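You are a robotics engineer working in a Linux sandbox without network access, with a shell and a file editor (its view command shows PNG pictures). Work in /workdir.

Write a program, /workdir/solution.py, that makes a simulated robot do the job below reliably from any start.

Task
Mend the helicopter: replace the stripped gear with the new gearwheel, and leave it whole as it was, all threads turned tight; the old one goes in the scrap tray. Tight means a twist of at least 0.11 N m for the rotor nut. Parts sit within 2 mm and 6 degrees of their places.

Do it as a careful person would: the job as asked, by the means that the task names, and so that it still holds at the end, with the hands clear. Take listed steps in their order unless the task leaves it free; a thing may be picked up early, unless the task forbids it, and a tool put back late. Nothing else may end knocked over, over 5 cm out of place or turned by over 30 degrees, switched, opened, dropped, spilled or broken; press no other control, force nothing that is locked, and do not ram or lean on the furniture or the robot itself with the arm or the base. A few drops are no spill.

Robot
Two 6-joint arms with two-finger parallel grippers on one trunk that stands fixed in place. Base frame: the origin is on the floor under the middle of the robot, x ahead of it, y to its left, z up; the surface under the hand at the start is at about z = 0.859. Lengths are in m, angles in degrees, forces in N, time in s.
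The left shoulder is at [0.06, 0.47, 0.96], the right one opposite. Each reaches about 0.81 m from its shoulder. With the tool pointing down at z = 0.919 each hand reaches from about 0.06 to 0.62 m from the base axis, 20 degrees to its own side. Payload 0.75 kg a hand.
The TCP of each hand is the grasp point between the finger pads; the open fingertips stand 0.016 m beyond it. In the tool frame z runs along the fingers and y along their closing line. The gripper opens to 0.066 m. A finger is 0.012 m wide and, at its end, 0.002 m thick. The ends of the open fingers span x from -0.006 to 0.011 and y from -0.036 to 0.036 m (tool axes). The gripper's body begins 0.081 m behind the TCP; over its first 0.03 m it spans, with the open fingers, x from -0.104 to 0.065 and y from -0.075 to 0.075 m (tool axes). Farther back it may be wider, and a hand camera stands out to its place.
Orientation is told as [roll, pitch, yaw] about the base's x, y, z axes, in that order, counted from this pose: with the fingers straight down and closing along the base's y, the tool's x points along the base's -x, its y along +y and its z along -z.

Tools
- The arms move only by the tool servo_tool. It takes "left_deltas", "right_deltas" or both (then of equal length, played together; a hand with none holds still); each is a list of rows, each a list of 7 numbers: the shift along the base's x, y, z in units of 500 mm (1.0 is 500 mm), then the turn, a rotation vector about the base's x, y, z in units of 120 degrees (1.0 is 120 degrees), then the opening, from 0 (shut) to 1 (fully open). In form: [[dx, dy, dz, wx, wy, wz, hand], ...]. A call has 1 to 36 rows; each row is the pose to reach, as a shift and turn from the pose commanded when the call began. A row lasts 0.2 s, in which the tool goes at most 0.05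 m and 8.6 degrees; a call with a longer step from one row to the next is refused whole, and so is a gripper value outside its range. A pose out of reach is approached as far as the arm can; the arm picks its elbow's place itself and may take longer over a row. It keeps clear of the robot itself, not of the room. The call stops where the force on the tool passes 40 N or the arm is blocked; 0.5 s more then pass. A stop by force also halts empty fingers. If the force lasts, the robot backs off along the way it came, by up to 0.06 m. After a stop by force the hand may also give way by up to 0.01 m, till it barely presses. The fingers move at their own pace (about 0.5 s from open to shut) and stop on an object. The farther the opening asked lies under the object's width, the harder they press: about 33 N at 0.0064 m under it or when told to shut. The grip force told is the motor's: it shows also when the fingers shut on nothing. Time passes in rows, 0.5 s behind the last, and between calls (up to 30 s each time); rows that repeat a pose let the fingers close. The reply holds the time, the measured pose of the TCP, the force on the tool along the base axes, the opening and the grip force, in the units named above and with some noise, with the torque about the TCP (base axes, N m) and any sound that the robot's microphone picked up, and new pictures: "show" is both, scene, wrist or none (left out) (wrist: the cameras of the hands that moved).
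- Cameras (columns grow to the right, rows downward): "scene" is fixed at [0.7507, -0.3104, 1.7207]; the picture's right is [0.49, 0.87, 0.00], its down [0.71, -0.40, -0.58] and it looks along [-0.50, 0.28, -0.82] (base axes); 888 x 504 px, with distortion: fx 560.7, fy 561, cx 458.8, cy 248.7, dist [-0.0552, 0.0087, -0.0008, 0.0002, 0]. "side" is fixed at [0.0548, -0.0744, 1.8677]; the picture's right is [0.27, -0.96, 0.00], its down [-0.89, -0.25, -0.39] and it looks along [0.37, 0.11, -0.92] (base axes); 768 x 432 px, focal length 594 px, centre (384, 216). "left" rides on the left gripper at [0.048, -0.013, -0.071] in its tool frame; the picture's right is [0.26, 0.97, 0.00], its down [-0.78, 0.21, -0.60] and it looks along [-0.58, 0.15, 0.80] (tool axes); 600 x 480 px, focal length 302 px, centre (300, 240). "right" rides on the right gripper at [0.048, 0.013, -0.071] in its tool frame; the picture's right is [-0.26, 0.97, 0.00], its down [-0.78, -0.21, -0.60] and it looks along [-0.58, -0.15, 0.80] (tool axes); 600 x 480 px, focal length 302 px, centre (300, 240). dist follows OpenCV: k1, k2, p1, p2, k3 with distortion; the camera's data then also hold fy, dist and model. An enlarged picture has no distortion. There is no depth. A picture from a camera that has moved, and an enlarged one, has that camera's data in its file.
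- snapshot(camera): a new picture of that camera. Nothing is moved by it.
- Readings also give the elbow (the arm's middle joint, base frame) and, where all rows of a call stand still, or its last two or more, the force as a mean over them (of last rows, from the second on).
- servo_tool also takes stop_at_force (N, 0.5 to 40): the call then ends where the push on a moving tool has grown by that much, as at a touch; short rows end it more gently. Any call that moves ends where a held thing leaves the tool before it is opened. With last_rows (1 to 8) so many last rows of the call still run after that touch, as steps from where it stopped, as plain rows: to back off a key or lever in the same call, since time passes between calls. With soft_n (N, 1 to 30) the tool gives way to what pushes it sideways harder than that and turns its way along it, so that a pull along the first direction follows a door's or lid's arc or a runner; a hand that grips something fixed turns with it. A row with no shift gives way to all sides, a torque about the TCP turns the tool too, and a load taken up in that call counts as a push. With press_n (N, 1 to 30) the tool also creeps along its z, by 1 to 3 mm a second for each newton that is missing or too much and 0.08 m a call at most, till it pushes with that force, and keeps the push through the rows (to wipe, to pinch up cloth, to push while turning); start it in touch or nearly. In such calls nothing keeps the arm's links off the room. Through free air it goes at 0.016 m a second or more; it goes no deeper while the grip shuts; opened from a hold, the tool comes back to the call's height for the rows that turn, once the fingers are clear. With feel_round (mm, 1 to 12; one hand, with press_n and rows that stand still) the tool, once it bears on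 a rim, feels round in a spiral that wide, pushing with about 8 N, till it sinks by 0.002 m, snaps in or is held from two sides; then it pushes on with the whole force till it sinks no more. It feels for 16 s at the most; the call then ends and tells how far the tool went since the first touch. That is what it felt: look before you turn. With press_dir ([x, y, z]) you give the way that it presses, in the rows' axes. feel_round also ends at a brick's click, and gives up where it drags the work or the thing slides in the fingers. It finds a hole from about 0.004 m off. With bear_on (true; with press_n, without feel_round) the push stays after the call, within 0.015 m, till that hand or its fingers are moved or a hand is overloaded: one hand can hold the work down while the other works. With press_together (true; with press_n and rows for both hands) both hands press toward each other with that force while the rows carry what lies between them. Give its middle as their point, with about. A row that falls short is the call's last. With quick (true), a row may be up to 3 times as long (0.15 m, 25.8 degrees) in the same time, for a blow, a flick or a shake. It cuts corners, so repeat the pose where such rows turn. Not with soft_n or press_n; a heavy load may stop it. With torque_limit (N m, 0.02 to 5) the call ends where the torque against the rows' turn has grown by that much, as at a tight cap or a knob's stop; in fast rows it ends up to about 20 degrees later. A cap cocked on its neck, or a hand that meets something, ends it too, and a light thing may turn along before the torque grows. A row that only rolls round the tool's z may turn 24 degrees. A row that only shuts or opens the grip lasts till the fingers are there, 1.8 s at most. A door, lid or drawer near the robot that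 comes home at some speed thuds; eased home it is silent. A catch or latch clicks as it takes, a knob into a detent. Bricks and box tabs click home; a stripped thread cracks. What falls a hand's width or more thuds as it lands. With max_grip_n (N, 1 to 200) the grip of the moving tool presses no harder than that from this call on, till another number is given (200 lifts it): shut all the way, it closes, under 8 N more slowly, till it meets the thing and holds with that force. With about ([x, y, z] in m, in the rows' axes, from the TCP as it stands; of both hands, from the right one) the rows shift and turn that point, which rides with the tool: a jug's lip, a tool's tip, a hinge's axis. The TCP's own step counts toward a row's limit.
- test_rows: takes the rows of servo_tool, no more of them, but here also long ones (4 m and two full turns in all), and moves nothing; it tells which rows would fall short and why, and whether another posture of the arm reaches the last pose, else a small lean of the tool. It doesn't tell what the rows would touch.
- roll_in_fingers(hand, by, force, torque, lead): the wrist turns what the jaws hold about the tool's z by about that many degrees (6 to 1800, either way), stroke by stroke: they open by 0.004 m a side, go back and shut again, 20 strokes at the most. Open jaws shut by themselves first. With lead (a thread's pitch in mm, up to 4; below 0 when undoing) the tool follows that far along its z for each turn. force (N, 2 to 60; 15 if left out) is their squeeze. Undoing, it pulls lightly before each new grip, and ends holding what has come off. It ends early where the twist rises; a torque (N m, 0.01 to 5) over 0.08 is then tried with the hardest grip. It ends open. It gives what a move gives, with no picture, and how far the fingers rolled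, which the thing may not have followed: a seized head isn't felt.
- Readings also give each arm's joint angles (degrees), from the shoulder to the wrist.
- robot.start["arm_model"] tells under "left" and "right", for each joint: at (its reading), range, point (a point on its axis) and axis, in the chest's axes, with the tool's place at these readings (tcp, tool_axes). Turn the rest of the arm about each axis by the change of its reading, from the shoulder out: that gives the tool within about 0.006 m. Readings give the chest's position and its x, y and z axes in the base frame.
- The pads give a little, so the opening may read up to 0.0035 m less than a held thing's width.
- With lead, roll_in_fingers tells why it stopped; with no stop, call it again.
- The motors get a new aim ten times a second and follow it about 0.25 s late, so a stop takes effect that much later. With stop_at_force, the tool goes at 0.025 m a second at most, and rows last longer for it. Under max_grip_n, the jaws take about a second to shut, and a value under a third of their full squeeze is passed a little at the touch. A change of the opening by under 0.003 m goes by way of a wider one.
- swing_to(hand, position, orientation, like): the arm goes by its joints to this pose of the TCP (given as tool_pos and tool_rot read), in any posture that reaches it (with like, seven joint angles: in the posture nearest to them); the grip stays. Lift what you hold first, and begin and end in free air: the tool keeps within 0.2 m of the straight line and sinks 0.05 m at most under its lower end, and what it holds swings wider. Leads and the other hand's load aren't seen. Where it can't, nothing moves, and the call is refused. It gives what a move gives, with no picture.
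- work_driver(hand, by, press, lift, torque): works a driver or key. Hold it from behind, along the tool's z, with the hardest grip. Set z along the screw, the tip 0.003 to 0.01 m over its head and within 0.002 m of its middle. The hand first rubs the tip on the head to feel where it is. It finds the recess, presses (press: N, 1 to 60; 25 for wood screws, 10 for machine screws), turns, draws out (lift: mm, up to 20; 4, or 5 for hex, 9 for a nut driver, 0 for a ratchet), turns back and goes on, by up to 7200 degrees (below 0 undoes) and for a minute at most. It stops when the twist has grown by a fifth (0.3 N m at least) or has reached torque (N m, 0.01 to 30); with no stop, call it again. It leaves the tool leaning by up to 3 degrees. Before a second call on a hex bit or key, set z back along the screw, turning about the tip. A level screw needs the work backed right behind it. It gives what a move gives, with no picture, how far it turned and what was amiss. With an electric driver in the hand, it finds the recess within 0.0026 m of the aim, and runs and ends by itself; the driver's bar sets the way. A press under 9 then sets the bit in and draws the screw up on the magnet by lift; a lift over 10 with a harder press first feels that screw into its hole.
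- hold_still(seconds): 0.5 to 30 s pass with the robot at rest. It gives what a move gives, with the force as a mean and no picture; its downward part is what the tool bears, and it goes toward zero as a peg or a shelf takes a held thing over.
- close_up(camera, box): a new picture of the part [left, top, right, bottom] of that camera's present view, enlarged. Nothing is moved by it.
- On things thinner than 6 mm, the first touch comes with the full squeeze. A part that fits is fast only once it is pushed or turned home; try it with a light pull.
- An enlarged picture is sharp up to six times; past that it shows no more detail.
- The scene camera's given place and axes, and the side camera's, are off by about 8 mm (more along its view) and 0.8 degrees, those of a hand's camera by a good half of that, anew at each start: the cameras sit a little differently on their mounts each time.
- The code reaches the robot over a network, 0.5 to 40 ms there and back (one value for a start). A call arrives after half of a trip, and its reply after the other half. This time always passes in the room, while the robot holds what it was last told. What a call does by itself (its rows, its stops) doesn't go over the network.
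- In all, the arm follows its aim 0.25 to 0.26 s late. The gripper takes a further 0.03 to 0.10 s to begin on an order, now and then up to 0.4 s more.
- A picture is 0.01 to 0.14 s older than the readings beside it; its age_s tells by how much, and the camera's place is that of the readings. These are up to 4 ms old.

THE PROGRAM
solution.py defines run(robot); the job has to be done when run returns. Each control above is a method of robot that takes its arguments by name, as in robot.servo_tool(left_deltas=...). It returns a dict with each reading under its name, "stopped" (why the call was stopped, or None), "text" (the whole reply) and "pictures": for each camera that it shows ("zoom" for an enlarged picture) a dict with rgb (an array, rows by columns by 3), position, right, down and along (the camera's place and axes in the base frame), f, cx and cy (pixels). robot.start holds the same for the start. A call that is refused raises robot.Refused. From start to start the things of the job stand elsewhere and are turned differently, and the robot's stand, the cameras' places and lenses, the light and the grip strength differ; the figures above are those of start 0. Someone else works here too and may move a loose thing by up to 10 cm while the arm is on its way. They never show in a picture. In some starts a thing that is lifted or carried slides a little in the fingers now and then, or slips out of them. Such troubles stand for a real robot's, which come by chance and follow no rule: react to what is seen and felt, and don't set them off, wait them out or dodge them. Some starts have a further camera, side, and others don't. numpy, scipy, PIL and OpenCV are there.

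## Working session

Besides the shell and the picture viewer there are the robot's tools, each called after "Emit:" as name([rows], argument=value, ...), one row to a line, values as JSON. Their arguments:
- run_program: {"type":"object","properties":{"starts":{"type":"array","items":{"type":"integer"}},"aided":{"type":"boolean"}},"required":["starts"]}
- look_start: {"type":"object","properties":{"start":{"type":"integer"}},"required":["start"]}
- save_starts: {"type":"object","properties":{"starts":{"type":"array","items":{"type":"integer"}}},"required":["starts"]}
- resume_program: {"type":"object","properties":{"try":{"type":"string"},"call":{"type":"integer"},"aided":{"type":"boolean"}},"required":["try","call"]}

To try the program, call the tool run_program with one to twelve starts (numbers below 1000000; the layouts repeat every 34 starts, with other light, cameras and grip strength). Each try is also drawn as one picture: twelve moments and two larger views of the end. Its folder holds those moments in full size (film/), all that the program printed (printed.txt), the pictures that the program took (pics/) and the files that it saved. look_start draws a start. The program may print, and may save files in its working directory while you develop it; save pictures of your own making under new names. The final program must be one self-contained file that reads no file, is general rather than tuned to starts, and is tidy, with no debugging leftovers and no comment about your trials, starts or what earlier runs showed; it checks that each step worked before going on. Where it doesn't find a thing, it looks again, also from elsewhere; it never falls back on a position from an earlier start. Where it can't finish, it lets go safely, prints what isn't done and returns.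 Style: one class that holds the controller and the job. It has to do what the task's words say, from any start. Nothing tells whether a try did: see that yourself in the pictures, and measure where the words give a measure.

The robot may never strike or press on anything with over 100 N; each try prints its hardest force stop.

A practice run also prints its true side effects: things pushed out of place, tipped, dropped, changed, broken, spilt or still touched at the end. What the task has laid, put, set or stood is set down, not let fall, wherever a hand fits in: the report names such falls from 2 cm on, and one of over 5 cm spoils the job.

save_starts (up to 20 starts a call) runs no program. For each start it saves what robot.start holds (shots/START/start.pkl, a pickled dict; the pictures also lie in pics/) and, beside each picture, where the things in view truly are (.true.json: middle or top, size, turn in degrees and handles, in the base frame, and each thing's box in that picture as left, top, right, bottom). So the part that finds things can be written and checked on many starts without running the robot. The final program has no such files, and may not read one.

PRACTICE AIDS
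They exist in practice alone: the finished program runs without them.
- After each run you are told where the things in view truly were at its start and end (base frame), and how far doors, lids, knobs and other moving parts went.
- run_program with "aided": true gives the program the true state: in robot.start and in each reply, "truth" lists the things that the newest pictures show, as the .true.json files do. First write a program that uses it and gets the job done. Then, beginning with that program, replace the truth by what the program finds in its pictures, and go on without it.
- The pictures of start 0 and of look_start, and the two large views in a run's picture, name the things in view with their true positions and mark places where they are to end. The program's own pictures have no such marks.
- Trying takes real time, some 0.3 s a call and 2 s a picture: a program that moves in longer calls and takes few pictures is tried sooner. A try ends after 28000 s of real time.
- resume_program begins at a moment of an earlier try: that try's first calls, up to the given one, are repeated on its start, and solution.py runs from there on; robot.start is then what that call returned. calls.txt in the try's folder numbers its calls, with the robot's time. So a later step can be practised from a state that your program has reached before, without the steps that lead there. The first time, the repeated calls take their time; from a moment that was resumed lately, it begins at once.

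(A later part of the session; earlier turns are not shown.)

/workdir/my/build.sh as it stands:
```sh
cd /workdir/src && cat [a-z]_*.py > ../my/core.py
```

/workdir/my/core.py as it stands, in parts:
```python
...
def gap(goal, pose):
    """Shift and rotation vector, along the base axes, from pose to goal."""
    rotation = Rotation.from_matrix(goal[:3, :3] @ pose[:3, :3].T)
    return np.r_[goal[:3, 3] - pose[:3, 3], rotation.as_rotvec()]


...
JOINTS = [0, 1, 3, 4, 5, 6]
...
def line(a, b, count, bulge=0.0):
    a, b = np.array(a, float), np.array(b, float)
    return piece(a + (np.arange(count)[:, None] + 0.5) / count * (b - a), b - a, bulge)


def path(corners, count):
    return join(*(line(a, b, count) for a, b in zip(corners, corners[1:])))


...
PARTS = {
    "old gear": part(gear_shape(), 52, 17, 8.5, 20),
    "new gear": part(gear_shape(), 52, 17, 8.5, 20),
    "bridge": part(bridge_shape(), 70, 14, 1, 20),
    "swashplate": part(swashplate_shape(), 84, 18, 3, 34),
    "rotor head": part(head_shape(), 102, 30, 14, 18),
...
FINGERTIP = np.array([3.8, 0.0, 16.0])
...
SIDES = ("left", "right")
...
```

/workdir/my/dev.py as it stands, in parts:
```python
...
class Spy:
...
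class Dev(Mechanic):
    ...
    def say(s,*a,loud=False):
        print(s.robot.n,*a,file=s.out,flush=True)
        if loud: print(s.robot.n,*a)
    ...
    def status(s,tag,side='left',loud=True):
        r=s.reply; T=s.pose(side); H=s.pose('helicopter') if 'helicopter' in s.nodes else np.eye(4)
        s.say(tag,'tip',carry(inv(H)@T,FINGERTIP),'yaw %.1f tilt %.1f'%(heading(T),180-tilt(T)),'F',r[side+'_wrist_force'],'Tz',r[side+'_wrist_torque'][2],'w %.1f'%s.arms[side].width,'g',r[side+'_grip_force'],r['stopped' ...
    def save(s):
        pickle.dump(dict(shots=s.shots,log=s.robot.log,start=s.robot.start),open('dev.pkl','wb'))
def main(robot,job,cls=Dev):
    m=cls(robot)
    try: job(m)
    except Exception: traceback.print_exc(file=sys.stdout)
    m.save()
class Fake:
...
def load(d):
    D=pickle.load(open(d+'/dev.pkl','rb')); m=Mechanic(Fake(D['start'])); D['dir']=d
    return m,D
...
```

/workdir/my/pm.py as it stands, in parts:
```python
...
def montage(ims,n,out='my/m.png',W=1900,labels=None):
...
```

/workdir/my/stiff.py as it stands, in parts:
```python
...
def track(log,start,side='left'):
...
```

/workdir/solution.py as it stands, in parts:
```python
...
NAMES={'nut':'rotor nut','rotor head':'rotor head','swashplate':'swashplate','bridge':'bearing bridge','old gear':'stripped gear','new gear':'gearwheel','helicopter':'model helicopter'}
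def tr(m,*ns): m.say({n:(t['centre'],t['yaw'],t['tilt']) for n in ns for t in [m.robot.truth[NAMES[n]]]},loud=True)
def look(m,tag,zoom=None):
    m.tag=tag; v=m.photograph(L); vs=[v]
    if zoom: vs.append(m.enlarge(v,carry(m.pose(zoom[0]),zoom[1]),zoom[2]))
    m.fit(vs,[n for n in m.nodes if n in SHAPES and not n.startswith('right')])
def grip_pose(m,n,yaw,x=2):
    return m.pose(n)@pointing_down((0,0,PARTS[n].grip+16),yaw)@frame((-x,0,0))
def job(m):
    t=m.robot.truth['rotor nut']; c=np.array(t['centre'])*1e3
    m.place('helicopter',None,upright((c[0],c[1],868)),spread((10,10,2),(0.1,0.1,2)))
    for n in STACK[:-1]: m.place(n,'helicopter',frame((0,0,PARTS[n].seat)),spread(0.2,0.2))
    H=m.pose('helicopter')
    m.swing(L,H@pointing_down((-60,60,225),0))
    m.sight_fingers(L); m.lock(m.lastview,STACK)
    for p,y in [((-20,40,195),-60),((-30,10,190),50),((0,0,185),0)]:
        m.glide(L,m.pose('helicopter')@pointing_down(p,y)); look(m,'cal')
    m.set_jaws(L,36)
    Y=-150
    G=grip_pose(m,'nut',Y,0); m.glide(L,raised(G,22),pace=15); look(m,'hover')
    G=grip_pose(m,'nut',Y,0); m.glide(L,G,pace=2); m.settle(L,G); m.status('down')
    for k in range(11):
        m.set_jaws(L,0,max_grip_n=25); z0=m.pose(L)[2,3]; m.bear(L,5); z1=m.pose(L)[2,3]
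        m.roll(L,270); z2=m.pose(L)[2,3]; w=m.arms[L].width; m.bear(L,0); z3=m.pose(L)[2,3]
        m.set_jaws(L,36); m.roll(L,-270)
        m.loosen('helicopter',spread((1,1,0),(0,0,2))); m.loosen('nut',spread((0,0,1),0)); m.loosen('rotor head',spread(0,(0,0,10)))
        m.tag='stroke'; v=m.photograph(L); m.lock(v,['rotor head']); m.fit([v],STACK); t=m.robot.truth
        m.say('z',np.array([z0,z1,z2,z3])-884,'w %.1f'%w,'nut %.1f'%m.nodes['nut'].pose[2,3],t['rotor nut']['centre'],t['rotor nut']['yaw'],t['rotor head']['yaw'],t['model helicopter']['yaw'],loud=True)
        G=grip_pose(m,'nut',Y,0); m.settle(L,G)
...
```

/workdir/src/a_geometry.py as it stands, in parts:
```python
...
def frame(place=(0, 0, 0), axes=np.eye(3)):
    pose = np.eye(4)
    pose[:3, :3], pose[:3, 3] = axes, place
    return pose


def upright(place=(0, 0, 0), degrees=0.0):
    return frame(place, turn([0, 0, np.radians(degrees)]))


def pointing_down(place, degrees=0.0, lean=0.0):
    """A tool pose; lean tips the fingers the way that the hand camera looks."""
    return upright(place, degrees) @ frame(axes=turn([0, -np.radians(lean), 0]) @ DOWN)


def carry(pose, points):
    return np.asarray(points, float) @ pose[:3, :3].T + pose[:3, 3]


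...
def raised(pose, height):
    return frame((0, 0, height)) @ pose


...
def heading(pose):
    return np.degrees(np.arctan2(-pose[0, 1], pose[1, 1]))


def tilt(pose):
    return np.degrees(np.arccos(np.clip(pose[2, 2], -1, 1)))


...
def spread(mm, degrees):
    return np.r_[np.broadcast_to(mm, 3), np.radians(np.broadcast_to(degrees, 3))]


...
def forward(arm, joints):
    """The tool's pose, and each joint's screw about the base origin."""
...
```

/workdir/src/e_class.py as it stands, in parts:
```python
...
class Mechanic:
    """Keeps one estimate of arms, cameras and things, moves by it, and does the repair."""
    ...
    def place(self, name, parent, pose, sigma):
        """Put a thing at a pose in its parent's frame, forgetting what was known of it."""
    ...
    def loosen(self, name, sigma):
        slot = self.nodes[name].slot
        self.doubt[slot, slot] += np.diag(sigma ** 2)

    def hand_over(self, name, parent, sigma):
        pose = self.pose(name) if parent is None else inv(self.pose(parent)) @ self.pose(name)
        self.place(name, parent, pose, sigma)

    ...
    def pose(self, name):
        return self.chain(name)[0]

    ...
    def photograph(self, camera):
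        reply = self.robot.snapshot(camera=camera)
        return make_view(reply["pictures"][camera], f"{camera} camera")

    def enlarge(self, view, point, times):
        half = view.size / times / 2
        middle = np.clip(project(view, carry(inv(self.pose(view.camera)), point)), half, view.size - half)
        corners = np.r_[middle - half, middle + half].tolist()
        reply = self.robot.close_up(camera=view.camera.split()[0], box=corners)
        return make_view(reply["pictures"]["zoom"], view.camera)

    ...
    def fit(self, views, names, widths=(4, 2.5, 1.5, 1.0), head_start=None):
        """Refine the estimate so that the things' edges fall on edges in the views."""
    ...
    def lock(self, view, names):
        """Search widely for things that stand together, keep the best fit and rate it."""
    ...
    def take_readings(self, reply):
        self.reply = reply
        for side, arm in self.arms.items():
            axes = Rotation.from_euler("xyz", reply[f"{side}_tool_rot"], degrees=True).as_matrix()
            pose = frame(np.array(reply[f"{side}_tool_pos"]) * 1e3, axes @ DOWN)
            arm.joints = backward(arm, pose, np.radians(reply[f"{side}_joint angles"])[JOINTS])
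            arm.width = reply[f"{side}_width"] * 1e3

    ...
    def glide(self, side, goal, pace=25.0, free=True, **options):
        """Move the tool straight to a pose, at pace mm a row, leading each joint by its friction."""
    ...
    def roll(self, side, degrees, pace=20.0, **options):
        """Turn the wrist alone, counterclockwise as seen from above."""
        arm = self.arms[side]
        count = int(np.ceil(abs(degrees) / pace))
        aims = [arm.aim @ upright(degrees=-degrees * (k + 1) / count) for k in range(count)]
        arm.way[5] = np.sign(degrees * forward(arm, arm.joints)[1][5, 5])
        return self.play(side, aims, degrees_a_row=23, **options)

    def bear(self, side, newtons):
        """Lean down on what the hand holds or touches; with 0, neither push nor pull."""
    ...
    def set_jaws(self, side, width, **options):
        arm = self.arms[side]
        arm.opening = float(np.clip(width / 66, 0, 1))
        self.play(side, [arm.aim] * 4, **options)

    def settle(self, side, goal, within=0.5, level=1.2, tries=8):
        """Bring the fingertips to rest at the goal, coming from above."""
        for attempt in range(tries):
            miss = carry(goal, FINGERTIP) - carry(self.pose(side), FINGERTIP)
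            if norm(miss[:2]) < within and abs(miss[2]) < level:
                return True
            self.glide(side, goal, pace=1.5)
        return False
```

Emit:
run_program(starts=[0], aided=true)

```text
start 0: the program ran to its end; ended at 241 s after 181 calls; force stops 0; side effects: none; picture: runs/011_start0/film.png
truly, at the start (base frame, m): gearwheel middle [0.348, 0.279, 0.876], turned -93.0 degrees; bearing bridge middle [0.448, 0.12, 0.945], turned -90.0 degrees; swashplate middle [0.448, 0.12, 0.961], turned -90.0 degrees; rotor head middle [0.448, 0.12, 0.985], turned -90.0 degrees; rotor nut middle [0.448, 0.12, 1.006], turned -90.0 degrees; stripped gear middle [0.448, 0.12, 0.928], turned -90.0 degrees; scrap tray top [0.413, -0.265, 0.872], turned -90.0 degrees; model helicopter middle [0.448, 0.042, 0.938], turned -90.0 degrees; scrap tray middle [0.413, -0.265, 0.881], turned -90.0 degrees; nut driver middle [0.605, 0.27, 0.877], turned 180.0 degrees; brass wool ball middle [0.62, -0.04, 0.888], turned -90.0 degrees
truly, at the end (base frame, m): gearwheel middle [0.348, 0.279, 0.876], turned -93.0 degrees; bearing bridge middle [0.442, 0.123, 0.945], turned -88.0 degrees; swashplate middle [0.442, 0.123, 0.961], turned -88.0 degrees; rotor head middle [0.442, 0.123, 0.985], turned -88.0 degrees; rotor nut middle [0.442, 0.123, 1.012], turned 8.0 degrees; stripped gear middle [0.442, 0.123, 0.928], turned -88.0 degrees; scrap tray top [0.413, -0.265, 0.872], turned -90.0 degrees; model helicopter middle [0.444, 0.045, 0.938], turned -88.0 degrees; speed controller board middle [0.64, 0.14, 0.882], turned -90.0 degrees; brass wool ball middle [0.62, -0.04, 0.888], turned -90.0 degrees; nut driver middle [0.605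, 0.27, 0.877], turned 180.0 degrees; solder reel middle [0.7, 0.045, 0.88], turned -90.0 degrees; soldering iron stand middle [0.685, -0.04, 0.889], turned -90.0 degrees; flight battery middle [0.665, 0.341, 0.883], turned 91.0 degrees; soldering iron middle [0.699, -0.04, 0.907], turned -90.0 degrees; scrap tray middle [0.413, -0.265, 0.881], turned -90.0 degrees
truly, parts that move: pitch stick turns from 0 (shut) to 27 (open) degrees: -0 at the start, -0 to -0 on the way, -0 at the end
14 down tip [  3.14   1.53 133.13] yaw -149.8 tilt 0.1 F [13.5, -10.3, 3.0] Tz -0.08 w 35.9 g 0.0 
25 z [134.23 133.83 133.74 133.97] w 23.1 nut 132.4 [0.446, 0.121, 1.007] -174.0 -88.0 -88.0
37 z [138.01 137.69 138.1  138.18] w 23.2 nut 133.1 [0.446, 0.12, 1.008] 96.0 -88.0 -88.0
56 z [135.11 134.9  135.21 135.32] w 23.4 nut 133.9 [0.445, 0.121, 1.009] 7.0 -88.0 -88.0
75 z [138.7  138.59 138.7  138.8 ] w 23.0 nut 134.7 [0.446, 0.12, 1.009] -82.0 -88.0 -88.0
88 z [139.02 138.79 138.91 138.74] w 22.9 nut 135.3 [0.445, 0.12, 1.01] -172.0 -88.0 -88.0
104 z [139.98 139.85 140.5  140.57] w 23.0 nut 136.0 [0.444, 0.122, 1.011] 97.0 -88.0 -88.0
118 z [138.6  138.26 138.59 138.79] w 23.5 nut 136.4 [0.443, 0.122, 1.012] 7.0 -88.0 -88.0
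132 z [140.58 140.37 140.5  140.7 ] w 23.3 nut 137.2 [0.443, 0.122, 1.012] -82.0 -88.0 -88.0
147 z [141.17 140.97 140.78 142.08] w 23.1 nut 137.2 [0.443, 0.123, 1.012] -172.0 -88.0 -88.0
159 z [139.91 139.5  139.05 141.26] w 23.1 nut 137.0 [0.443, 0.123, 1.012] 97.0 -88.0 -88.0
173 z [139.44 139.16 138.36 139.67] w 23.5 nut 137.2 [0.442, 0.123, 1.012] 8.0 -88.0 -88.0
```

```bash
cd /workdir && python3 - <<'E'
p='src/e_class.py'; s=open(p).read()
a=s.index("    def settle(")
s=s[:a]+'''    def settle(self, side, goal, within=0.5, level=1.3, tries=8):
        """Bring the fingertips to rest at the goal, coming slowly from above."""
        for _ in range(tries):
            tips = carry(self.pose(side), FINGERTIP)
            miss = carry(goal, FINGERTIP) - tips
            if norm(miss[:2]) < within and abs(miss[2]) < level:
                return True
            if abs(miss[2]) < level:
                self.glide(side, raised(goal, -miss[2]), pace=0.5)
                continue
            if miss[2] > -4:
                self.glide(side, raised(goal, 6), pace=4)
            self.glide(side, goal, pace=1.0)
        return False

'''
open(p,'w').write(s)
p='my/dev.py'; s=open(p).read()
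s=s.replace('''    def save(s):''','''    def checkpoint(s,**extra):
        s.say('checkpoint',loud=True)
        pickle.dump(({k:v for k,v in s.__dict__.items() if k not in('robot','out','shots','lastview')},s.robot.start,extra),open(f'ckpt{s.robot.n}.pkl','wb'))
    def save(s):''')
s=s.replace('''def main(robot,job,cls=Dev):
    m=cls(robot)
''','''def main(robot,job,cls=Dev,resume=None):
    if resume:
        d,start,extra=pickle.load(open('/workdir/runs/%s/ckpt%d.pkl'%resume,'rb'))
        m=cls.__new__(cls); m.__dict__.update(d); m.robot=Spy(robot); m.robot.start=start; m.robot.n=resume[1]; m.shots=[]; m.out=open('trace.txt','w')
    else: m=cls(robot)
''')
open(p,'w').write(s)
s=open('solution.py').read()
a=s.index("    for k in range(11):")
s=s[:a]+'''    for k in range(8):
        m.set_jaws(L,0,max_grip_n=25); m.bear(L,5); m.roll(L,270); m.bear(L,0)
        m.nodes['nut'].pose[2,3]=min(137.2,132+.75*(k+1))
        if k==7: break
        m.set_jaws(L,36); m.roll(L,-270)
        m.loosen('helicopter',spread((1,1,0),(0,0,2))); m.loosen('nut',spread((0,0,.3),0)); m.loosen('rotor head',spread(0,(0,0,3)))
        look(m,'stroke'); G=grip_pose(m,'nut',Y,0); ok=m.settle(L,G); m.status('regrip %s'%ok)
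    m.checkpoint()
    carry_off(m,'nut',(-70,270,0),0)
    for n,yaw,spot,sy in [('rotor head',-90,(40,500,0),-90),('swashplate',-90,(20,230,0),0),('bridge',-90,(90,290,0),-90),('old gear',-90,(-95,-120,0),-90)]:
        H=m.pose('helicopter'); m.set_jaws(L,PARTS[n].across+16)
        G=grip_pose(m,n,yaw); top=raised(G,155-PARTS[n].seat-PARTS[n].grip)
        m.glide(L,top); m.loosen('helicopter',spread((1,1,0),(0,0,1))); look(m,'above '+n,(n,(0,0,5),2))
        G=grip_pose(m,n,yaw); m.glide(L,raised(G,14),pace=8); look(m,'near '+n)
        G=grip_pose(m,n,yaw); m.glide(L,G,pace=1.5); m.settle(L,G); m.status('at '+n)
        m.set_jaws(L,0,max_grip_n=25); m.status('shut'); look(m,'grip '+n)
        carry_off(m,n,spot,sy)
    m.checkpoint(); m.set_jaws(L,66)
    H=m.pose('helicopter')
    for yaw,lean,p in [(0,0,(0,0,185)),(-90,0,(0,0,185)),(90,0,(0,0,185)),(-150,0,(0,0,185)),(0,30,(-90,0,150)),(-45,30,(-70,70,160)),(-90,30,(0,120,150)),(30,25,(-80,-30,165))]:
        m.glide(L,H@pointing_down(p,yaw,lean)); look(m,'body',('helicopter',(0,0,70),2))
    m.glide(L,H@pointing_down((0,100,185),0))
    t=m.robot.truth['gearwheel']; m.place('new gear',None,upright((t['centre'][0]*1e3-1.5,t['centre'][1]*1e3+5,868)),spread((3,3,.5),(.1,.1,.1)))
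    for n in ['new gear','nut','swashplate','bridge','rotor head']:
        for yaw,lean,p in [(0,0,(0,0,70)),(-90,0,(0,0,60)),(60,0,(20,20,75))]:
            m.glide(L,frame(m.pose(n)[:3,3])@pointing_down(p,yaw,lean)); m.tag=n; v=m.photograph(L); m.lock(v,[n]); m.fit([v,m.enlarge(v,carry(m.pose(n),(0,0,8)),2.5)],[n])
def carry_off(m,n,spot,sy):
    H=m.pose('helicopter'); m.hand_over(n,L,spread(1,2))
    foot=m.pose(n)[2,3]-H[2,3]; T=m.pose(L)
    m.glide(L,raised(T,8),pace=2,free=False); m.status('lift8'); m.glide(L,raised(T,149-foot),pace=5,free=False); m.status('lifted '+n)
    m.loosen('helicopter',spread((1,1,0),(0,0,2))); look(m,'held '+n,(n,(0,0,5),2.5)); m.say(n,'in hand',m.nodes[n].pose[:3,3],180-tilt(m.nodes[n].pose),loud=True); tr(m,n,'helicopter')
    hold=m.nodes[n].pose; P=H@upright(spot,heading(m.pose(n))+sy-heading(m.pose(L)))
    m.glide(L,raised(P,149)@inv(hold)); m.glide(L,raised(P,12)@inv(hold)); look(m,'low '+n)
    hold=m.nodes[n].pose; m.glide(L,raised(P,-2)@inv(hold),pace=1.5,free=False); m.say('foot',m.pose(n)[2,3]-H[2,3],loud=True); m.bear(L,0)
    m.hand_over(n,None,spread((1,1,.5),(1,1,3))); m.set_jaws(L,PARTS[n].across+16)
    T=m.pose(L); m.glide(L,raised(T,35),pace=6); look(m,'put '+n); tr(m,n); m.glide(L,raised(T,140))
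def run(robot): main(robot,job)
'''
open('solution.py','w').write(s)
E
bash my/build.sh
```

```text
(no output)
```

Emit:
run_program(starts=[0], aided=true)

```text
start 0: the program ran to its end; ended at 555 s after 395 calls; force stops 4, the hardest at 58 N; side effects: heli body was pushed out of place; picture: runs/012_start0/film.png
truly, at the start (base frame, m): gearwheel middle [0.348, 0.279, 0.876], turned -93.0 degrees; bearing bridge middle [0.448, 0.12, 0.945], turned -90.0 degrees; swashplate middle [0.448, 0.12, 0.961], turned -90.0 degrees; rotor head middle [0.448, 0.12, 0.985], turned -90.0 degrees; rotor nut middle [0.448, 0.12, 1.006], turned -90.0 degrees; stripped gear middle [0.448, 0.12, 0.928], turned -90.0 degrees; scrap tray top [0.413, -0.265, 0.872], turned -90.0 degrees; model helicopter middle [0.448, 0.042, 0.938], turned -90.0 degrees; scrap tray middle [0.413, -0.265, 0.881], turned -90.0 degrees; nut driver middle [0.605, 0.27, 0.877], turned 180.0 degrees; brass wool ball middle [0.62, -0.04, 0.888], turned -90.0 degrees
truly, at the end (base frame, m): gearwheel middle [0.269, 0.386, 0.858], turned -60.0 degrees; bearing bridge middle [0.348, 0.444, 0.945], turned -163.0 degrees; swashplate middle [0.348, 0.444, 0.961], turned -178.0 degrees; rotor head middle [0.348, 0.444, 0.985], turned -167.0 degrees; rotor nut middle [0.348, 0.444, 1.012], turned 161.0 degrees; stripped gear middle [0.348, 0.445, 0.928], turned -162.0 degrees; scrap tray top [0.413, -0.265, 0.872], turned -90.0 degrees; white battery minus lead middle [0.609, 0.633, 0.872]; white battery plus lead middle [0.616, 0.633, 0.872]; white battery plug middle [0.607, 0.559, 0.872], turned 179.0 degrees; flight battery middle [0.608, 0.729, 0.883],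 turned -91.0 degrees; orange battery minus lead middle [0.679, 0.673, 0.872]; orange battery plug middle [0.681, 0.6, 0.872], turned -178.0 degrees; orange battery plus lead middle [0.687, 0.673, 0.872]; blue battery plug middle [0.66, 0.51, 0.872], turned 1.0 degrees; flight battery middle [0.673, 0.769, 0.883], turned -88.0 degrees
truly, parts that move: pitch stick turns from 0 (shut) to 27 (open) degrees: -0 at the start, -0 to -0 on the way, -0 at the end; throttle stick turns from -27 (shut) to 27 (open) degrees: -27 at the start, -27 to -27 on the way, -27 at the end; yaw gimbal turns from 0 (shut) to 25 (open) degrees: 0 at the start, 0 to 0 on the way, 0 at the end; roll gimbal turns from 0 (shut) to 25 (open) degrees: 0 at the start, 0 to 0 on the way, 0 at the end; transmitter power switch turns from -12 (shut) to 12 (open) degrees: -12 at the start, -12 to -12 on the way, -12 at the end
.0 
212 shut tip [ -0.8    3.42 115.4 ] yaw -92.3 tilt 0.2 F [2.5, -2.9, -1.9] Tz 0.05 w 0.0 g 10.8 
214 lift8 tip [ -0.19   4.37 124.81] yaw -92.3 tilt 0.1 F [-9.8, 9.1, -3.7] Tz 0.13 w 0.0 g 10.9 
215 lifted rotor head tip [ -0.84   4.87 163.6 ] yaw -92.2 tilt 0.1 F [-10.1, 9.5, -6.1] Tz -0.05 w 0.0 g 10.5 
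217 rotor head in hand [-0.91 -0.24 27.41] 1.3278108792465844
217 {'rotor head': ([0.389, 0.387, 0.988], -176.0, 2), 'helicopter': ([0.31, 0.375, 0.944], -171.0, 2)}
222 foot -2.970287967989634
226 {'rotor head': ([0.389, 0.387, 0.988], -176.0, 2)}
248 at swashplate tip [ 0.1  -0.22 85.74] yaw -92.5 tilt 0.5 F [-0.1, 0.8, 1.3] Tz 0.07 w 50.1 g 0.0 
249 shut tip [-0.76 -0.73 85.56] yaw -92.6 tilt 0.4 F [-0.4, 1.2, 1.0] Tz 0.09 w 0.5 g 0.1 
251 lift8 tip [-1.31 -0.55 94.31] yaw -92.6 tilt 0.6 F [-0.4, 0.7, -4.6] Tz 0.03 w 0.5 g 0.1 
252 lifted swashplate tip [ -2.58   0.15 151.69] yaw -92.5 tilt 0.7 F [-10.0, 8.6, -5.4] Tz -0.05 w 0.5 g 0.0 
254 swashplate in hand [ 2.31  0.83 16.82] 2.529629526421928
254 {'swashplate': ([0.388, 0.387, 0.964], -175.0, 2), 'helicopter': ([0.31, 0.375, 0.944], -171.0, 2)}
258 foot 35.15918159238424
262 {'swashplate': ([0.388, 0.387, 0.964], -176.0, 2)}
274 at bridge tip [ 0.28  1.66 71.65] yaw -90.9 tilt 0.1 F [-5.0, 3.6, 0.2] Tz -0.07 w 36.2 g 0.0 
275 shut tip [ 1.13  2.94 71.78] yaw -90.6 tilt 0.3 F [-4.9, 4.7, -0.7] Tz -0.09 w 0.0 g 26.1 
277 lift8 tip [ 1.14  3.59 80.22] yaw -90.6 tilt 0.4 F [4.2, -4.7, -1.1] Tz -0.04 w 0.0 g 25.8 
278 lifted bridge tip [  0.99   5.55 150.65] yaw -90.2 tilt 0.3 F [-11.0, 9.8, -5.4] Tz -0.09 w 0.0 g 26.1 
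280 bridge in hand [ 0.9  -1.06 17.88] 0.2683631948152083
280 {'bridge': ([0.387, 0.387, 0.948], -171.0, 2), 'helicopter': ([0.31, 0.374, 0.944], -171.0, 2)}
284 foot 34.29654715370066
288 {'bridge': ([0.387, 0.386, 0.948], -171.0, 2)}
300 at old gear tip [-0.26  1.58 59.24] yaw -89.6 tilt 0.1 F [10.4, -8.7, -0.5] Tz -0.12 w 36.0 g 0.1 
301 shut tip [-1.67  2.51 59.97] yaw -89.6 tilt 0.1 F [3.4, -1.8, -1.1] Tz -0.09 w 0.4 g 0.0 
303 lift8 tip [-2.68  2.17 68.59] yaw -89.6 tilt 0.4 F [2.5, -2.3, -4.1] Tz -0.02 w 0.4 g 0.0 
304 lifted old gear tip [ -1.47   3.48 158.05] yaw -90.0 tilt 0.3 F [-10.2, 10.1, -4.9] Tz 0.07 w 0.4 g 0.0 
306 old gear in hand [ 1.34  1.61 23.96] 0.16814496055980044
306 {'old gear': ([0.386, 0.386, 0.931], -171.0, 2), 'helicopter': ([0.31, 0.373, 0.944], -171.0, 2)}
310 foot -6.207065412319025
314 {'old gear': ([0.386, 0.386, 0.931], -171.0, 2)}
315 checkpoint
```

```bash
cd /workdir && head -22 runs/012_start0/printed.txt | cut -c1-200; python3 my/dev.py runs/012_start0 3 '[11,12,13,14,15,16]'
```

```text
25 down tip [  3.69   1.89 133.97] yaw -149.9 tilt 0.2 F [-9.8, 8.7, -4.4] Tz -0.08 w 36.2 g 0.0 
50 regrip False tip [  2.98   1.62 132.96] yaw -150.4 tilt 0.2 F [8.5, -7.3, 2.2] Tz 0.12 w 36.2 g 0.1 
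75 regrip False tip [  3.27   1.18 137.52] yaw -150.6 tilt 0.1 F [10.5, -10.6, 4.2] Tz 0.09 w 36.3 g 0.0 
96 regrip False tip [  3.72   1.13 136.81] yaw -149.4 tilt 0.3 F [-9.9, 8.0, -4.6] Tz -0.08 w 36.0 g 0.0 
117 regrip False tip [  3.14   5.18 135.91] yaw -150.3 tilt 0.5 F [7.9, -7.2, 1.6] Tz -0.07 w 36.4 g 0.1 
140 regrip False tip [  2.27   3.12 138.25] yaw -151.0 tilt 0.3 F [8.0, -6.9, 2.1] Tz -0.07 w 36.3 g 0.0 
161 regrip False tip [  2.75   2.09 138.23] yaw -150.6 tilt 0.3 F [11.1, -12.3, 3.4] Tz -0.1 w 36.0 g 0.0 
181 regrip True tip [  3.47   1.92 138.04] yaw -150.5 tilt 0.4 F [11.8, -10.5, 3.4] Tz -0.08 w 36.2 g 0.2 
187 checkpoint
188 lift8 tip [ -1.51  -1.17 141.47] yaw 119.4 tilt 1.1 F [-11.3, 10.7, -10.0] Tz 0.03 w 23.3 g 22.6 
189 lifted nut tip [ -0.44  -0.93 144.88] yaw 119.4 tilt 1.4 F [-11.6, 9.2, -10.7] Tz 0.03 w 23.3 g 22.5 
191 nut in hand [ 0.3   0.09 17.15] 3.915858663272786
191 {'nut': ([0.441, 0.125, 1.019], -83.0, 1), 'helicopter': ([0.443, 0.047, 0.946], -89.0, 1)}
196 foot 114.82519804637502
200 {'nut': ([0.39, 0.387, 1.015], 159.0, 2)}
211 at rotor head tip [  0.09   2.13 115.27] yaw -92.1 tilt 0.1 F [11.6, -11.8, 1.9] Tz 0.1 w 33.7 g 0.0 
212 shut tip [ -0.8    3.42 115.4 ] yaw -92.3 tilt 0.2 F [2.5, -2.9, -1.9] Tz 0.05 w 0.0 g 10.8 
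214 lift8 tip [ -0.19   4.37 124.81] yaw -92.3 tilt 0.1 F [-9.8, 9.1, -3.7] Tz 0.13 w 0.0 g 10.9 
215 lifted rotor head tip [ -0.84   4.87 163.6 ] yaw -92.2 tilt 0.1 F [-10.1, 9.5, -6.1] Tz -0.05 w 0.0 g 10.5 
217 rotor head in hand [-0.91 -0.24 27.41] 1.3278108792465844
217 {'rotor head': ([0.389, 0.387, 0.988], -176.0, 2), 'helicopter': ([0.31, 0.375, 0.944], -171.0, 2)}
222 foot -2.970287967989634
94
```

View /workdir/my/m.png

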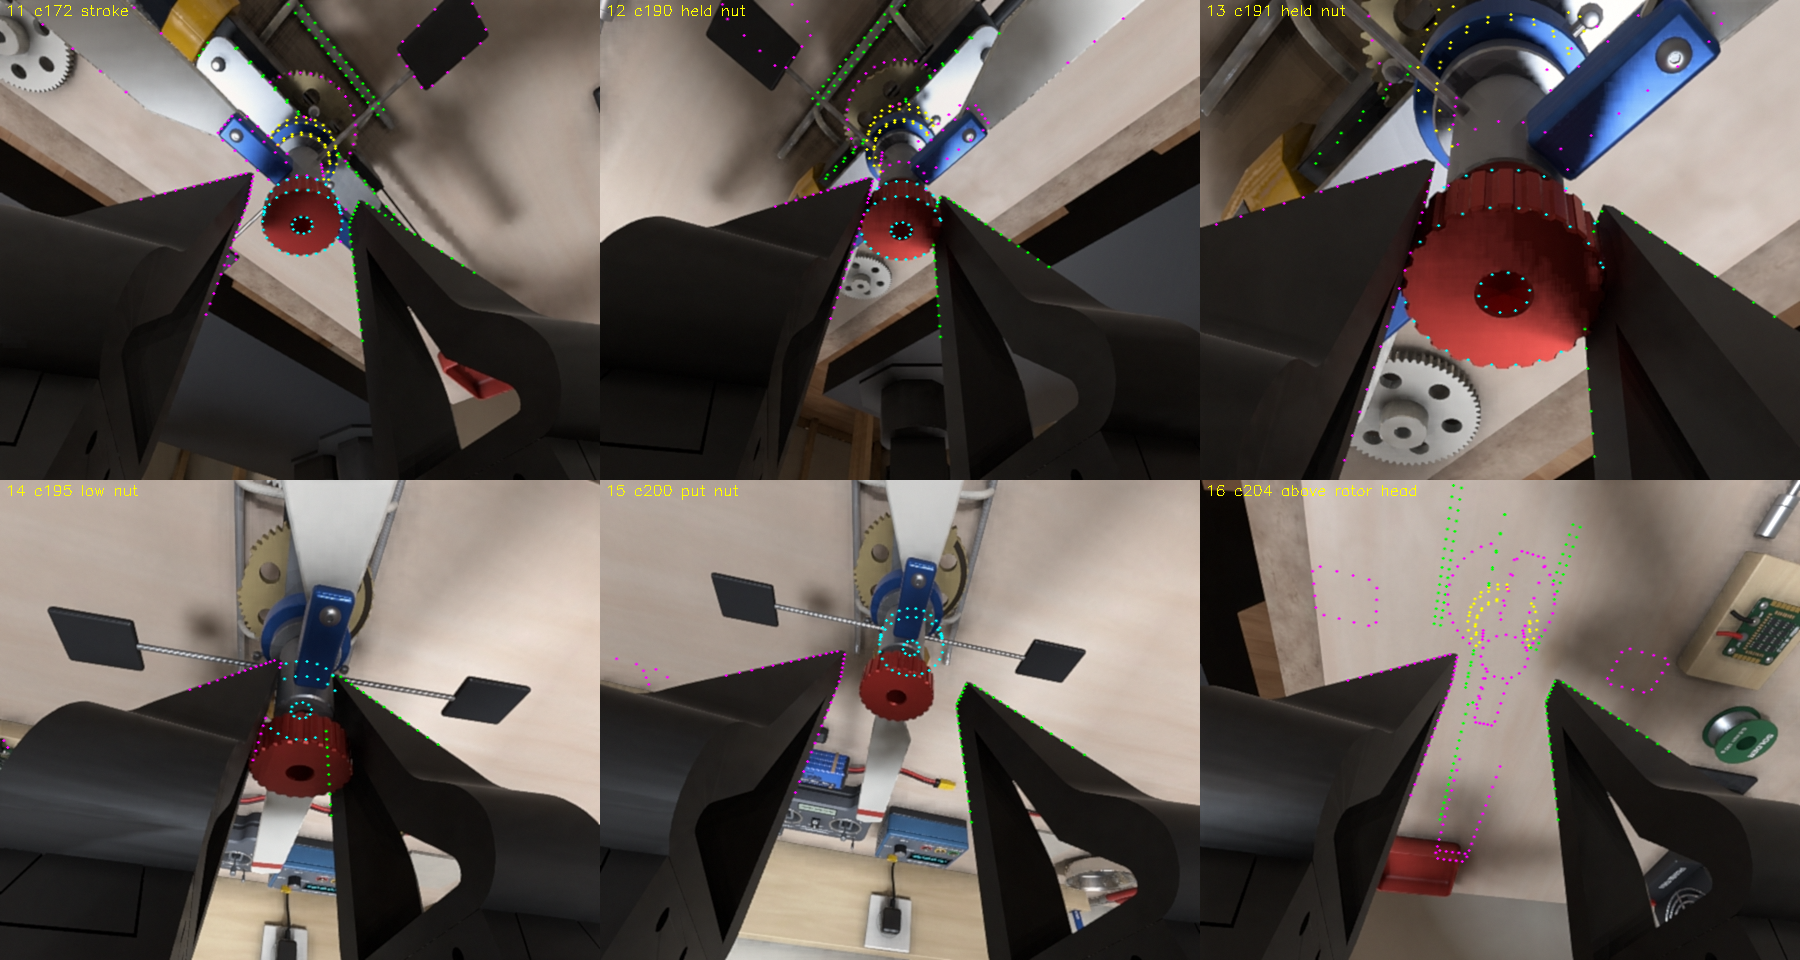

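```bash
cd /workdir && cat > my/plot.py <<'E'
import numpy as np,cv2
def scatter(sets,xr,yr,title='',size=(600,420)):
    im=np.full((size[1],size[0],3),255,np.uint8); X=lambda x:int((x-xr[0])/(xr[1]-xr[0])*size[0]); Y=lambda y:int((yr[1]-y)/(yr[1]-yr[0])*size[1])
    def ticks(r):
        s=10**np.floor(np.log10((r[1]-r[0])/2.5)); s*= 5 if (r[1]-r[0])/s>20 else 2 if (r[1]-r[0])/s>12 else 1
        return np.arange(np.ceil(r[0]/s),r[1]/s)*s
    for t in ticks(xr): cv2.line(im,(X(t),0),(X(t),size[1]),(215,)*3); cv2.putText(im,'%g'%round(t,4),(X(t),size[1]-4),0,.4,(0,0,0))
    for t in ticks(yr): cv2.line(im,(0,Y(t)),(size[0],Y(t)),(215,)*3); cv2.putText(im,'%g'%round(t,4),(2,Y(t)),0,.4,(0,0,0))
    for (x,y),c in zip(sets,[(220,0,0),(0,0,220),(0,160,0),(200,0,200),(0,170,170),(120,120,0)]):
        for a,b in zip(x,y): cv2.circle(im,(X(a),Y(b)),2,c,-1)
    cv2.putText(im,title,(60,15),0,.5,(0,0,0)); return im
E
cat > /tmp/a.py <<'E'
import sys; sys.path.insert(0,'/workdir/my')
from stiff import *; from plot import *; from pm import montage
D=pickle.load(open('runs/012_start0/dev.pkl','rb')); o=track(D['log'],D['start']); o=o[o[:,0]<186]
w={n:r.get('left_width',0) for n,_,k,r in D['log']}
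q=np.degrees(o[:,1:7]); c=np.degrees(o[:,7:13]); ims=[]
free=np.array([w[int(n)]>.03 for n in o[:,0]]); free=free[1:]&free[:-1]&(np.abs(np.diff(c,axis=0))[:,5]<20)
for j in range(6):
    x=(q[:-1,j]-c[1:,j])[free]; y=(q[1:,j]-c[1:,j])[free]; big=(np.abs(np.diff(c[:,1]))>.5)[free]
    r=[1,3,2.5,1,1.5,1.5][j]; mid=[0,1,.6,0,0,0][j]
    ims.append(scatter([(x[big],y[big]),(x[~big],y[~big])],(mid-r,mid+r),(mid-r*.6,mid+r*.6),f'joint {j}'))
montage(ims,3)
for i in range(26,48): print(int(o[i,0]),(c[i]-q[25])[:5],(q[i]-q[25])[:5])
E
python3 /tmp/a.py
```

```text
32 [-0.01 -1.09 -0.66  0.15  0.03] [-0.04  0.05 -0.1   0.1   0.09]
33 [-0.02 -1.06 -0.71  0.17  0.11] [-0.03  0.1  -0.02  0.16  0.19]
34 [-0.01 -1.05 -0.74  0.1   0.14] [-0.04  0.05 -0.01  0.26  0.02]
35 [-0.   -1.07 -0.69  0.09  0.07] [-0.04  0.1  -0.14  0.14  0.35]
37 [ 0.02 -0.02 -3.3  -0.26  2.27] [-0.04  0.57 -2.46 -0.13  2.42]
38 [ 0.04 -1.81 -0.59 -0.29  0.29] [-0.06  0.31 -0.72 -0.11  0.63]
39 [ 0.34 -1.94 -0.27 -0.33  0.1 ] [ 0.03 -0.28  0.59 -0.21 -0.45]
40 [ 0.33  0.09 -3.77 -0.32  2.65] [ 0.16  0.49 -2.66 -0.38  2.49]
41 [-0.24 -1.66 -0.96  0.18  0.64] [ 0.01  0.32 -1.24  0.04  0.98]
42 [-0.23  0.03 -3.39 -0.34  2.35] [ 0.02  0.24 -1.82 -0.22  1.76]
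43 [-0.23 -1.59 -1.   -0.33  0.71] [-0.05  0.24 -1.31 -0.24  1.02]
44 [ 0.3   0.14 -3.4  -0.31  2.41] [ 0.07  0.27 -1.74 -0.32  1.93]
45 [ 0.28 -1.49 -1.05  0.15  0.68] [ 0.13  0.37 -1.64  0.01  1.42]
46 [-0.28  0.18 -3.29 -0.35  2.17] [ 0.04  0.83 -2.66 -0.14  2.35]
47 [-0.29 -1.74 -0.48 -0.38  0.23] [-0.03  0.32 -0.37 -0.39  0.38]
48 [-0.26 -0.05 -3.35  0.12  2.25] [-0.09  0.27 -1.97 -0.34  1.94]
49 [ 0.29 -1.69 -0.88  0.19  0.51] [ 0.08  0.35 -0.87  0.06  0.81]
50 [ 0.26 -1.81 -0.59 -0.34  0.32] [ 0.13  0.08 -0.19 -0.35  0.34]
51 [ 0.26 -1.81 -0.59 -0.34  0.32] [ 0.11 -0.12  0.23 -0.33  0.34]
52 [ 0.04 -0.08  0.35 -0.17  0.4 ] [ 0.12 -0.32  0.64 -0.34 -0.09]
53 [ 0.04 -0.05  0.3  -0.14  0.48] [ 0.1  -0.14  0.31 -0.31  0.21]
54 [ 0.03 -0.07  0.34 -0.08  0.43] [ 0.08 -0.06  0.14 -0.24  0.33]
```

View /workdir/my/m.png

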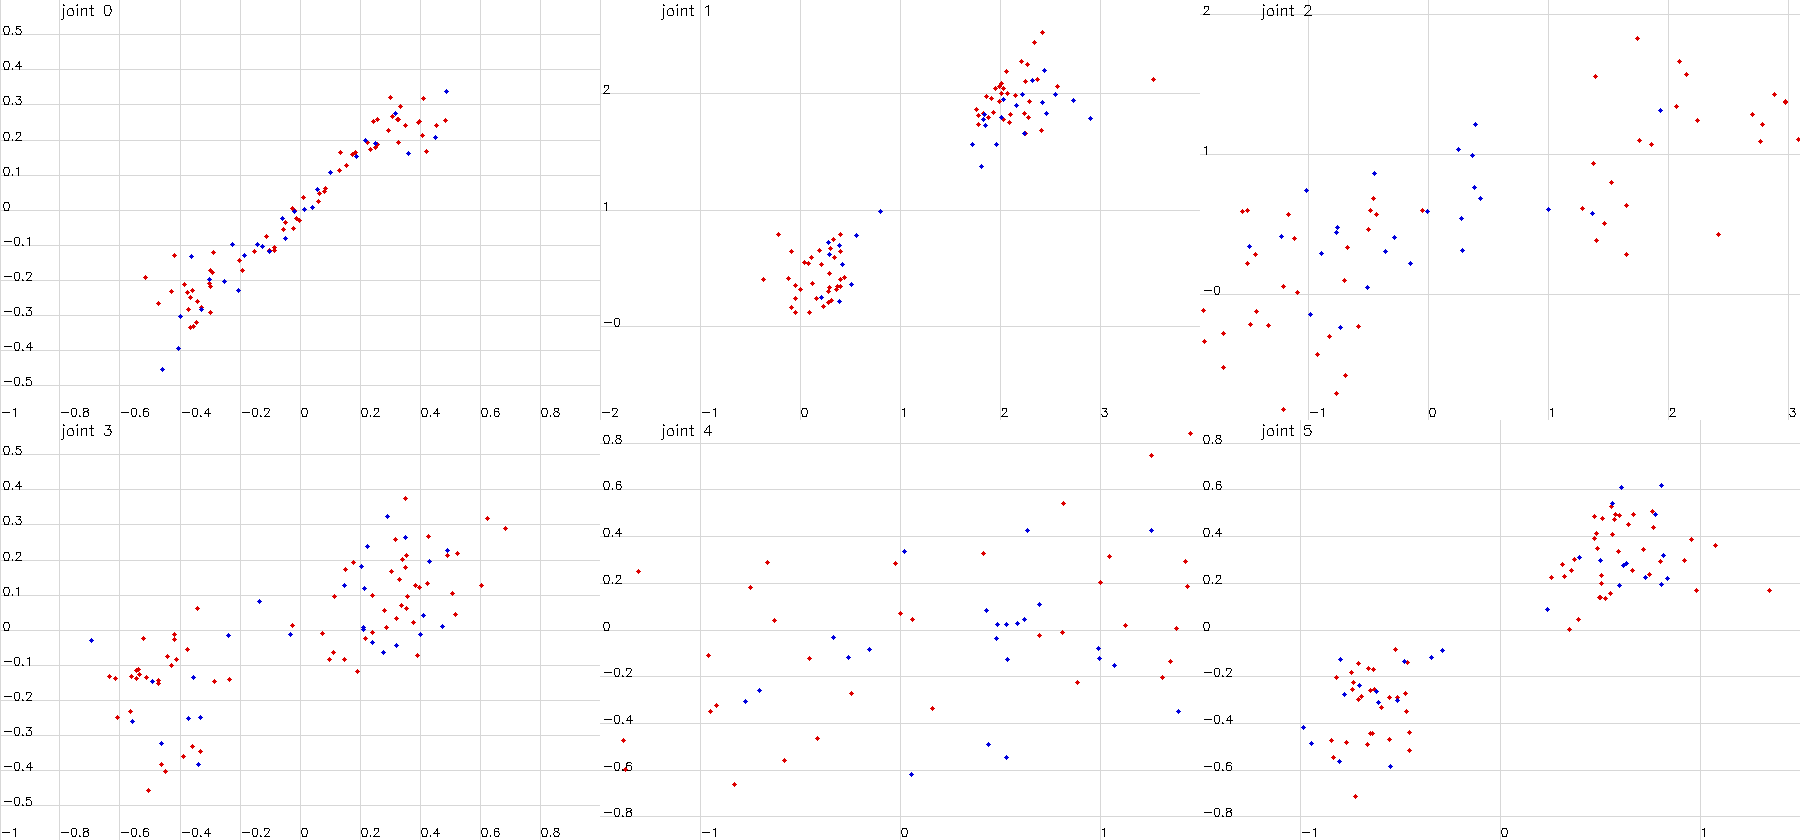

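```bash
cd /workdir && cat > /tmp/a.py <<'E'
import sys; sys.path.insert(0,'/workdir/my')
from dev import *
D=pickle.load(open('runs/012_start0/dev.pkl','rb')); m=Mechanic(Fake(D['start']))
for side in SIDES:
  E=[];Q=[];R=[]
  for n,name,k,r in D['log'][:186]:
    if 'left_tool_pos' not in r: continue
    m.take_readings(r); a=m.arms[side]; qr=np.radians(r[side+'_joint angles'])[JOINTS]
    g=gap(forward(a,a.joints)[0],forward(a,qr)[0]); g[3:]*=57.3; E.append(g); Q.append(np.degrees(a.joints-qr)); R.append(r[side+'_tool_pos']+r[side+'_tool_rot']+r[side+'_joint angles'])
  print(side,np.mean(E,0),np.std(E,0),np.mean(Q,0),np.std(Q,0))
np.set_printoptions(precision=4); print(np.array(R)[20:32])
E
python3 /tmp/a.py
```

```text
left [-0.06  0.09  0.16  0.01  0.    0.02] [0.22 0.22 0.34 0.05 0.05 0.05] [-0.   -0.02  0.   -0.01  0.02  0.01] [0.03 0.06 0.1  0.04 0.07 0.04]
right [-0.1  -0.03  0.29  0.01  0.02  0.01] [0.05 0.09 0.15 0.02 0.02 0.  ] [-0.    0.03 -0.11  0.03  0.08 -0.  ] [0.01 0.02 0.05 0.02 0.04 0.  ]
[[  0.2783  -0.0789   1.1393  -1.       0.6      0.3     60.8     25.7      0.      37.8      0.1    117.8     60.5   ]
 [  0.2783  -0.079    1.1393  -1.       0.6      0.3     60.8     25.7      0.      37.8      0.1    117.8     60.5   ]
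 [  0.2783  -0.079    1.1393  -1.       0.6      0.3     60.8     25.6      0.      37.8      0.1    117.8     60.5   ]
 [  0.2783  -0.079    1.1393  -0.9      0.6      0.3     60.8     25.6      0.      37.8      0.1    117.8     60.5   ]
 [  0.2783  -0.079    1.1393  -0.9      0.6      0.3     60.8     25.6      0.      37.8      0.1    117.8     60.5   ]
 [  0.2783  -0.079    1.1393  -0.9      0.6      0.3     60.8     25.6      0.      37.8      0.1    117.8     60.5   ]
 [  0.2783  -0.079    1.1393  -0.9      0.6      0.3     60.8     25.6      0.      37.8      0.1    117.7     60.5   ]
 [  0.2783  -0.079    1.1393  -0.9      0.6      0.3     60.8     25.6      0.      37.8      0.1    117.7     60.5   ]
 [  0.2783  -0.079    1.1394  -0.9      0.6      0.3     60.8     25.6      0.      37.8      0.1    117.7     60.5   ]
 [  0.2783  -0.079    1.1394  -0.9      0.6      0.3     60.8     25.6      0.      37.8      0.1    117.7     60.5   ]
 [  0.2783  -0.079    1.1394  -0.9      0.6      0.3     60.8     25.6      0.      37.8      0.1    117.7     60.5   ]
 [  0.2783  -0.079    1.1394  -0.9      0.6      0.3     60.8     25.6      0.      37.8      0.1    117.7     60.5   ]]
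```

```bash
cd /workdir && python3 - <<'E'
p='src/e_class.py'; s=open(p).read()
s=s.replace("within=0.5, level=1.3, tries=8","within=1.0, level=1.8, tries=5")
open(p,'w').write(s)
s=open('solution.py').read()
a=s.index("    t=m.robot.truth['rotor nut']"); b=s.index("    carry_off(m,'nut'")
s=s[:a]+'''    m.set_jaws(L,36); m.roll(L,-270); look(m,'stroke'); m.settle(L,grip_pose(m,'nut',-150,0))
    m.set_jaws(L,0,max_grip_n=25); m.bear(L,5); m.roll(L,270); m.bear(L,0); m.checkpoint()
'''+s[b:]
s=s.replace("tr(m,n,'helicopter')\n","tr(m,n,'helicopter')\n    assert m.robot.truth['model helicopter']['centre'][2]<0.9395 and m.robot.truth[NAMES[n]]['centre'][2]>1.012\n")
s=s.replace("main(robot,job)","main(robot,job,resume=('012_start0',187))")
open('solution.py','w').write(s)
E
bash my/build.sh
```

```text
(no output)
```

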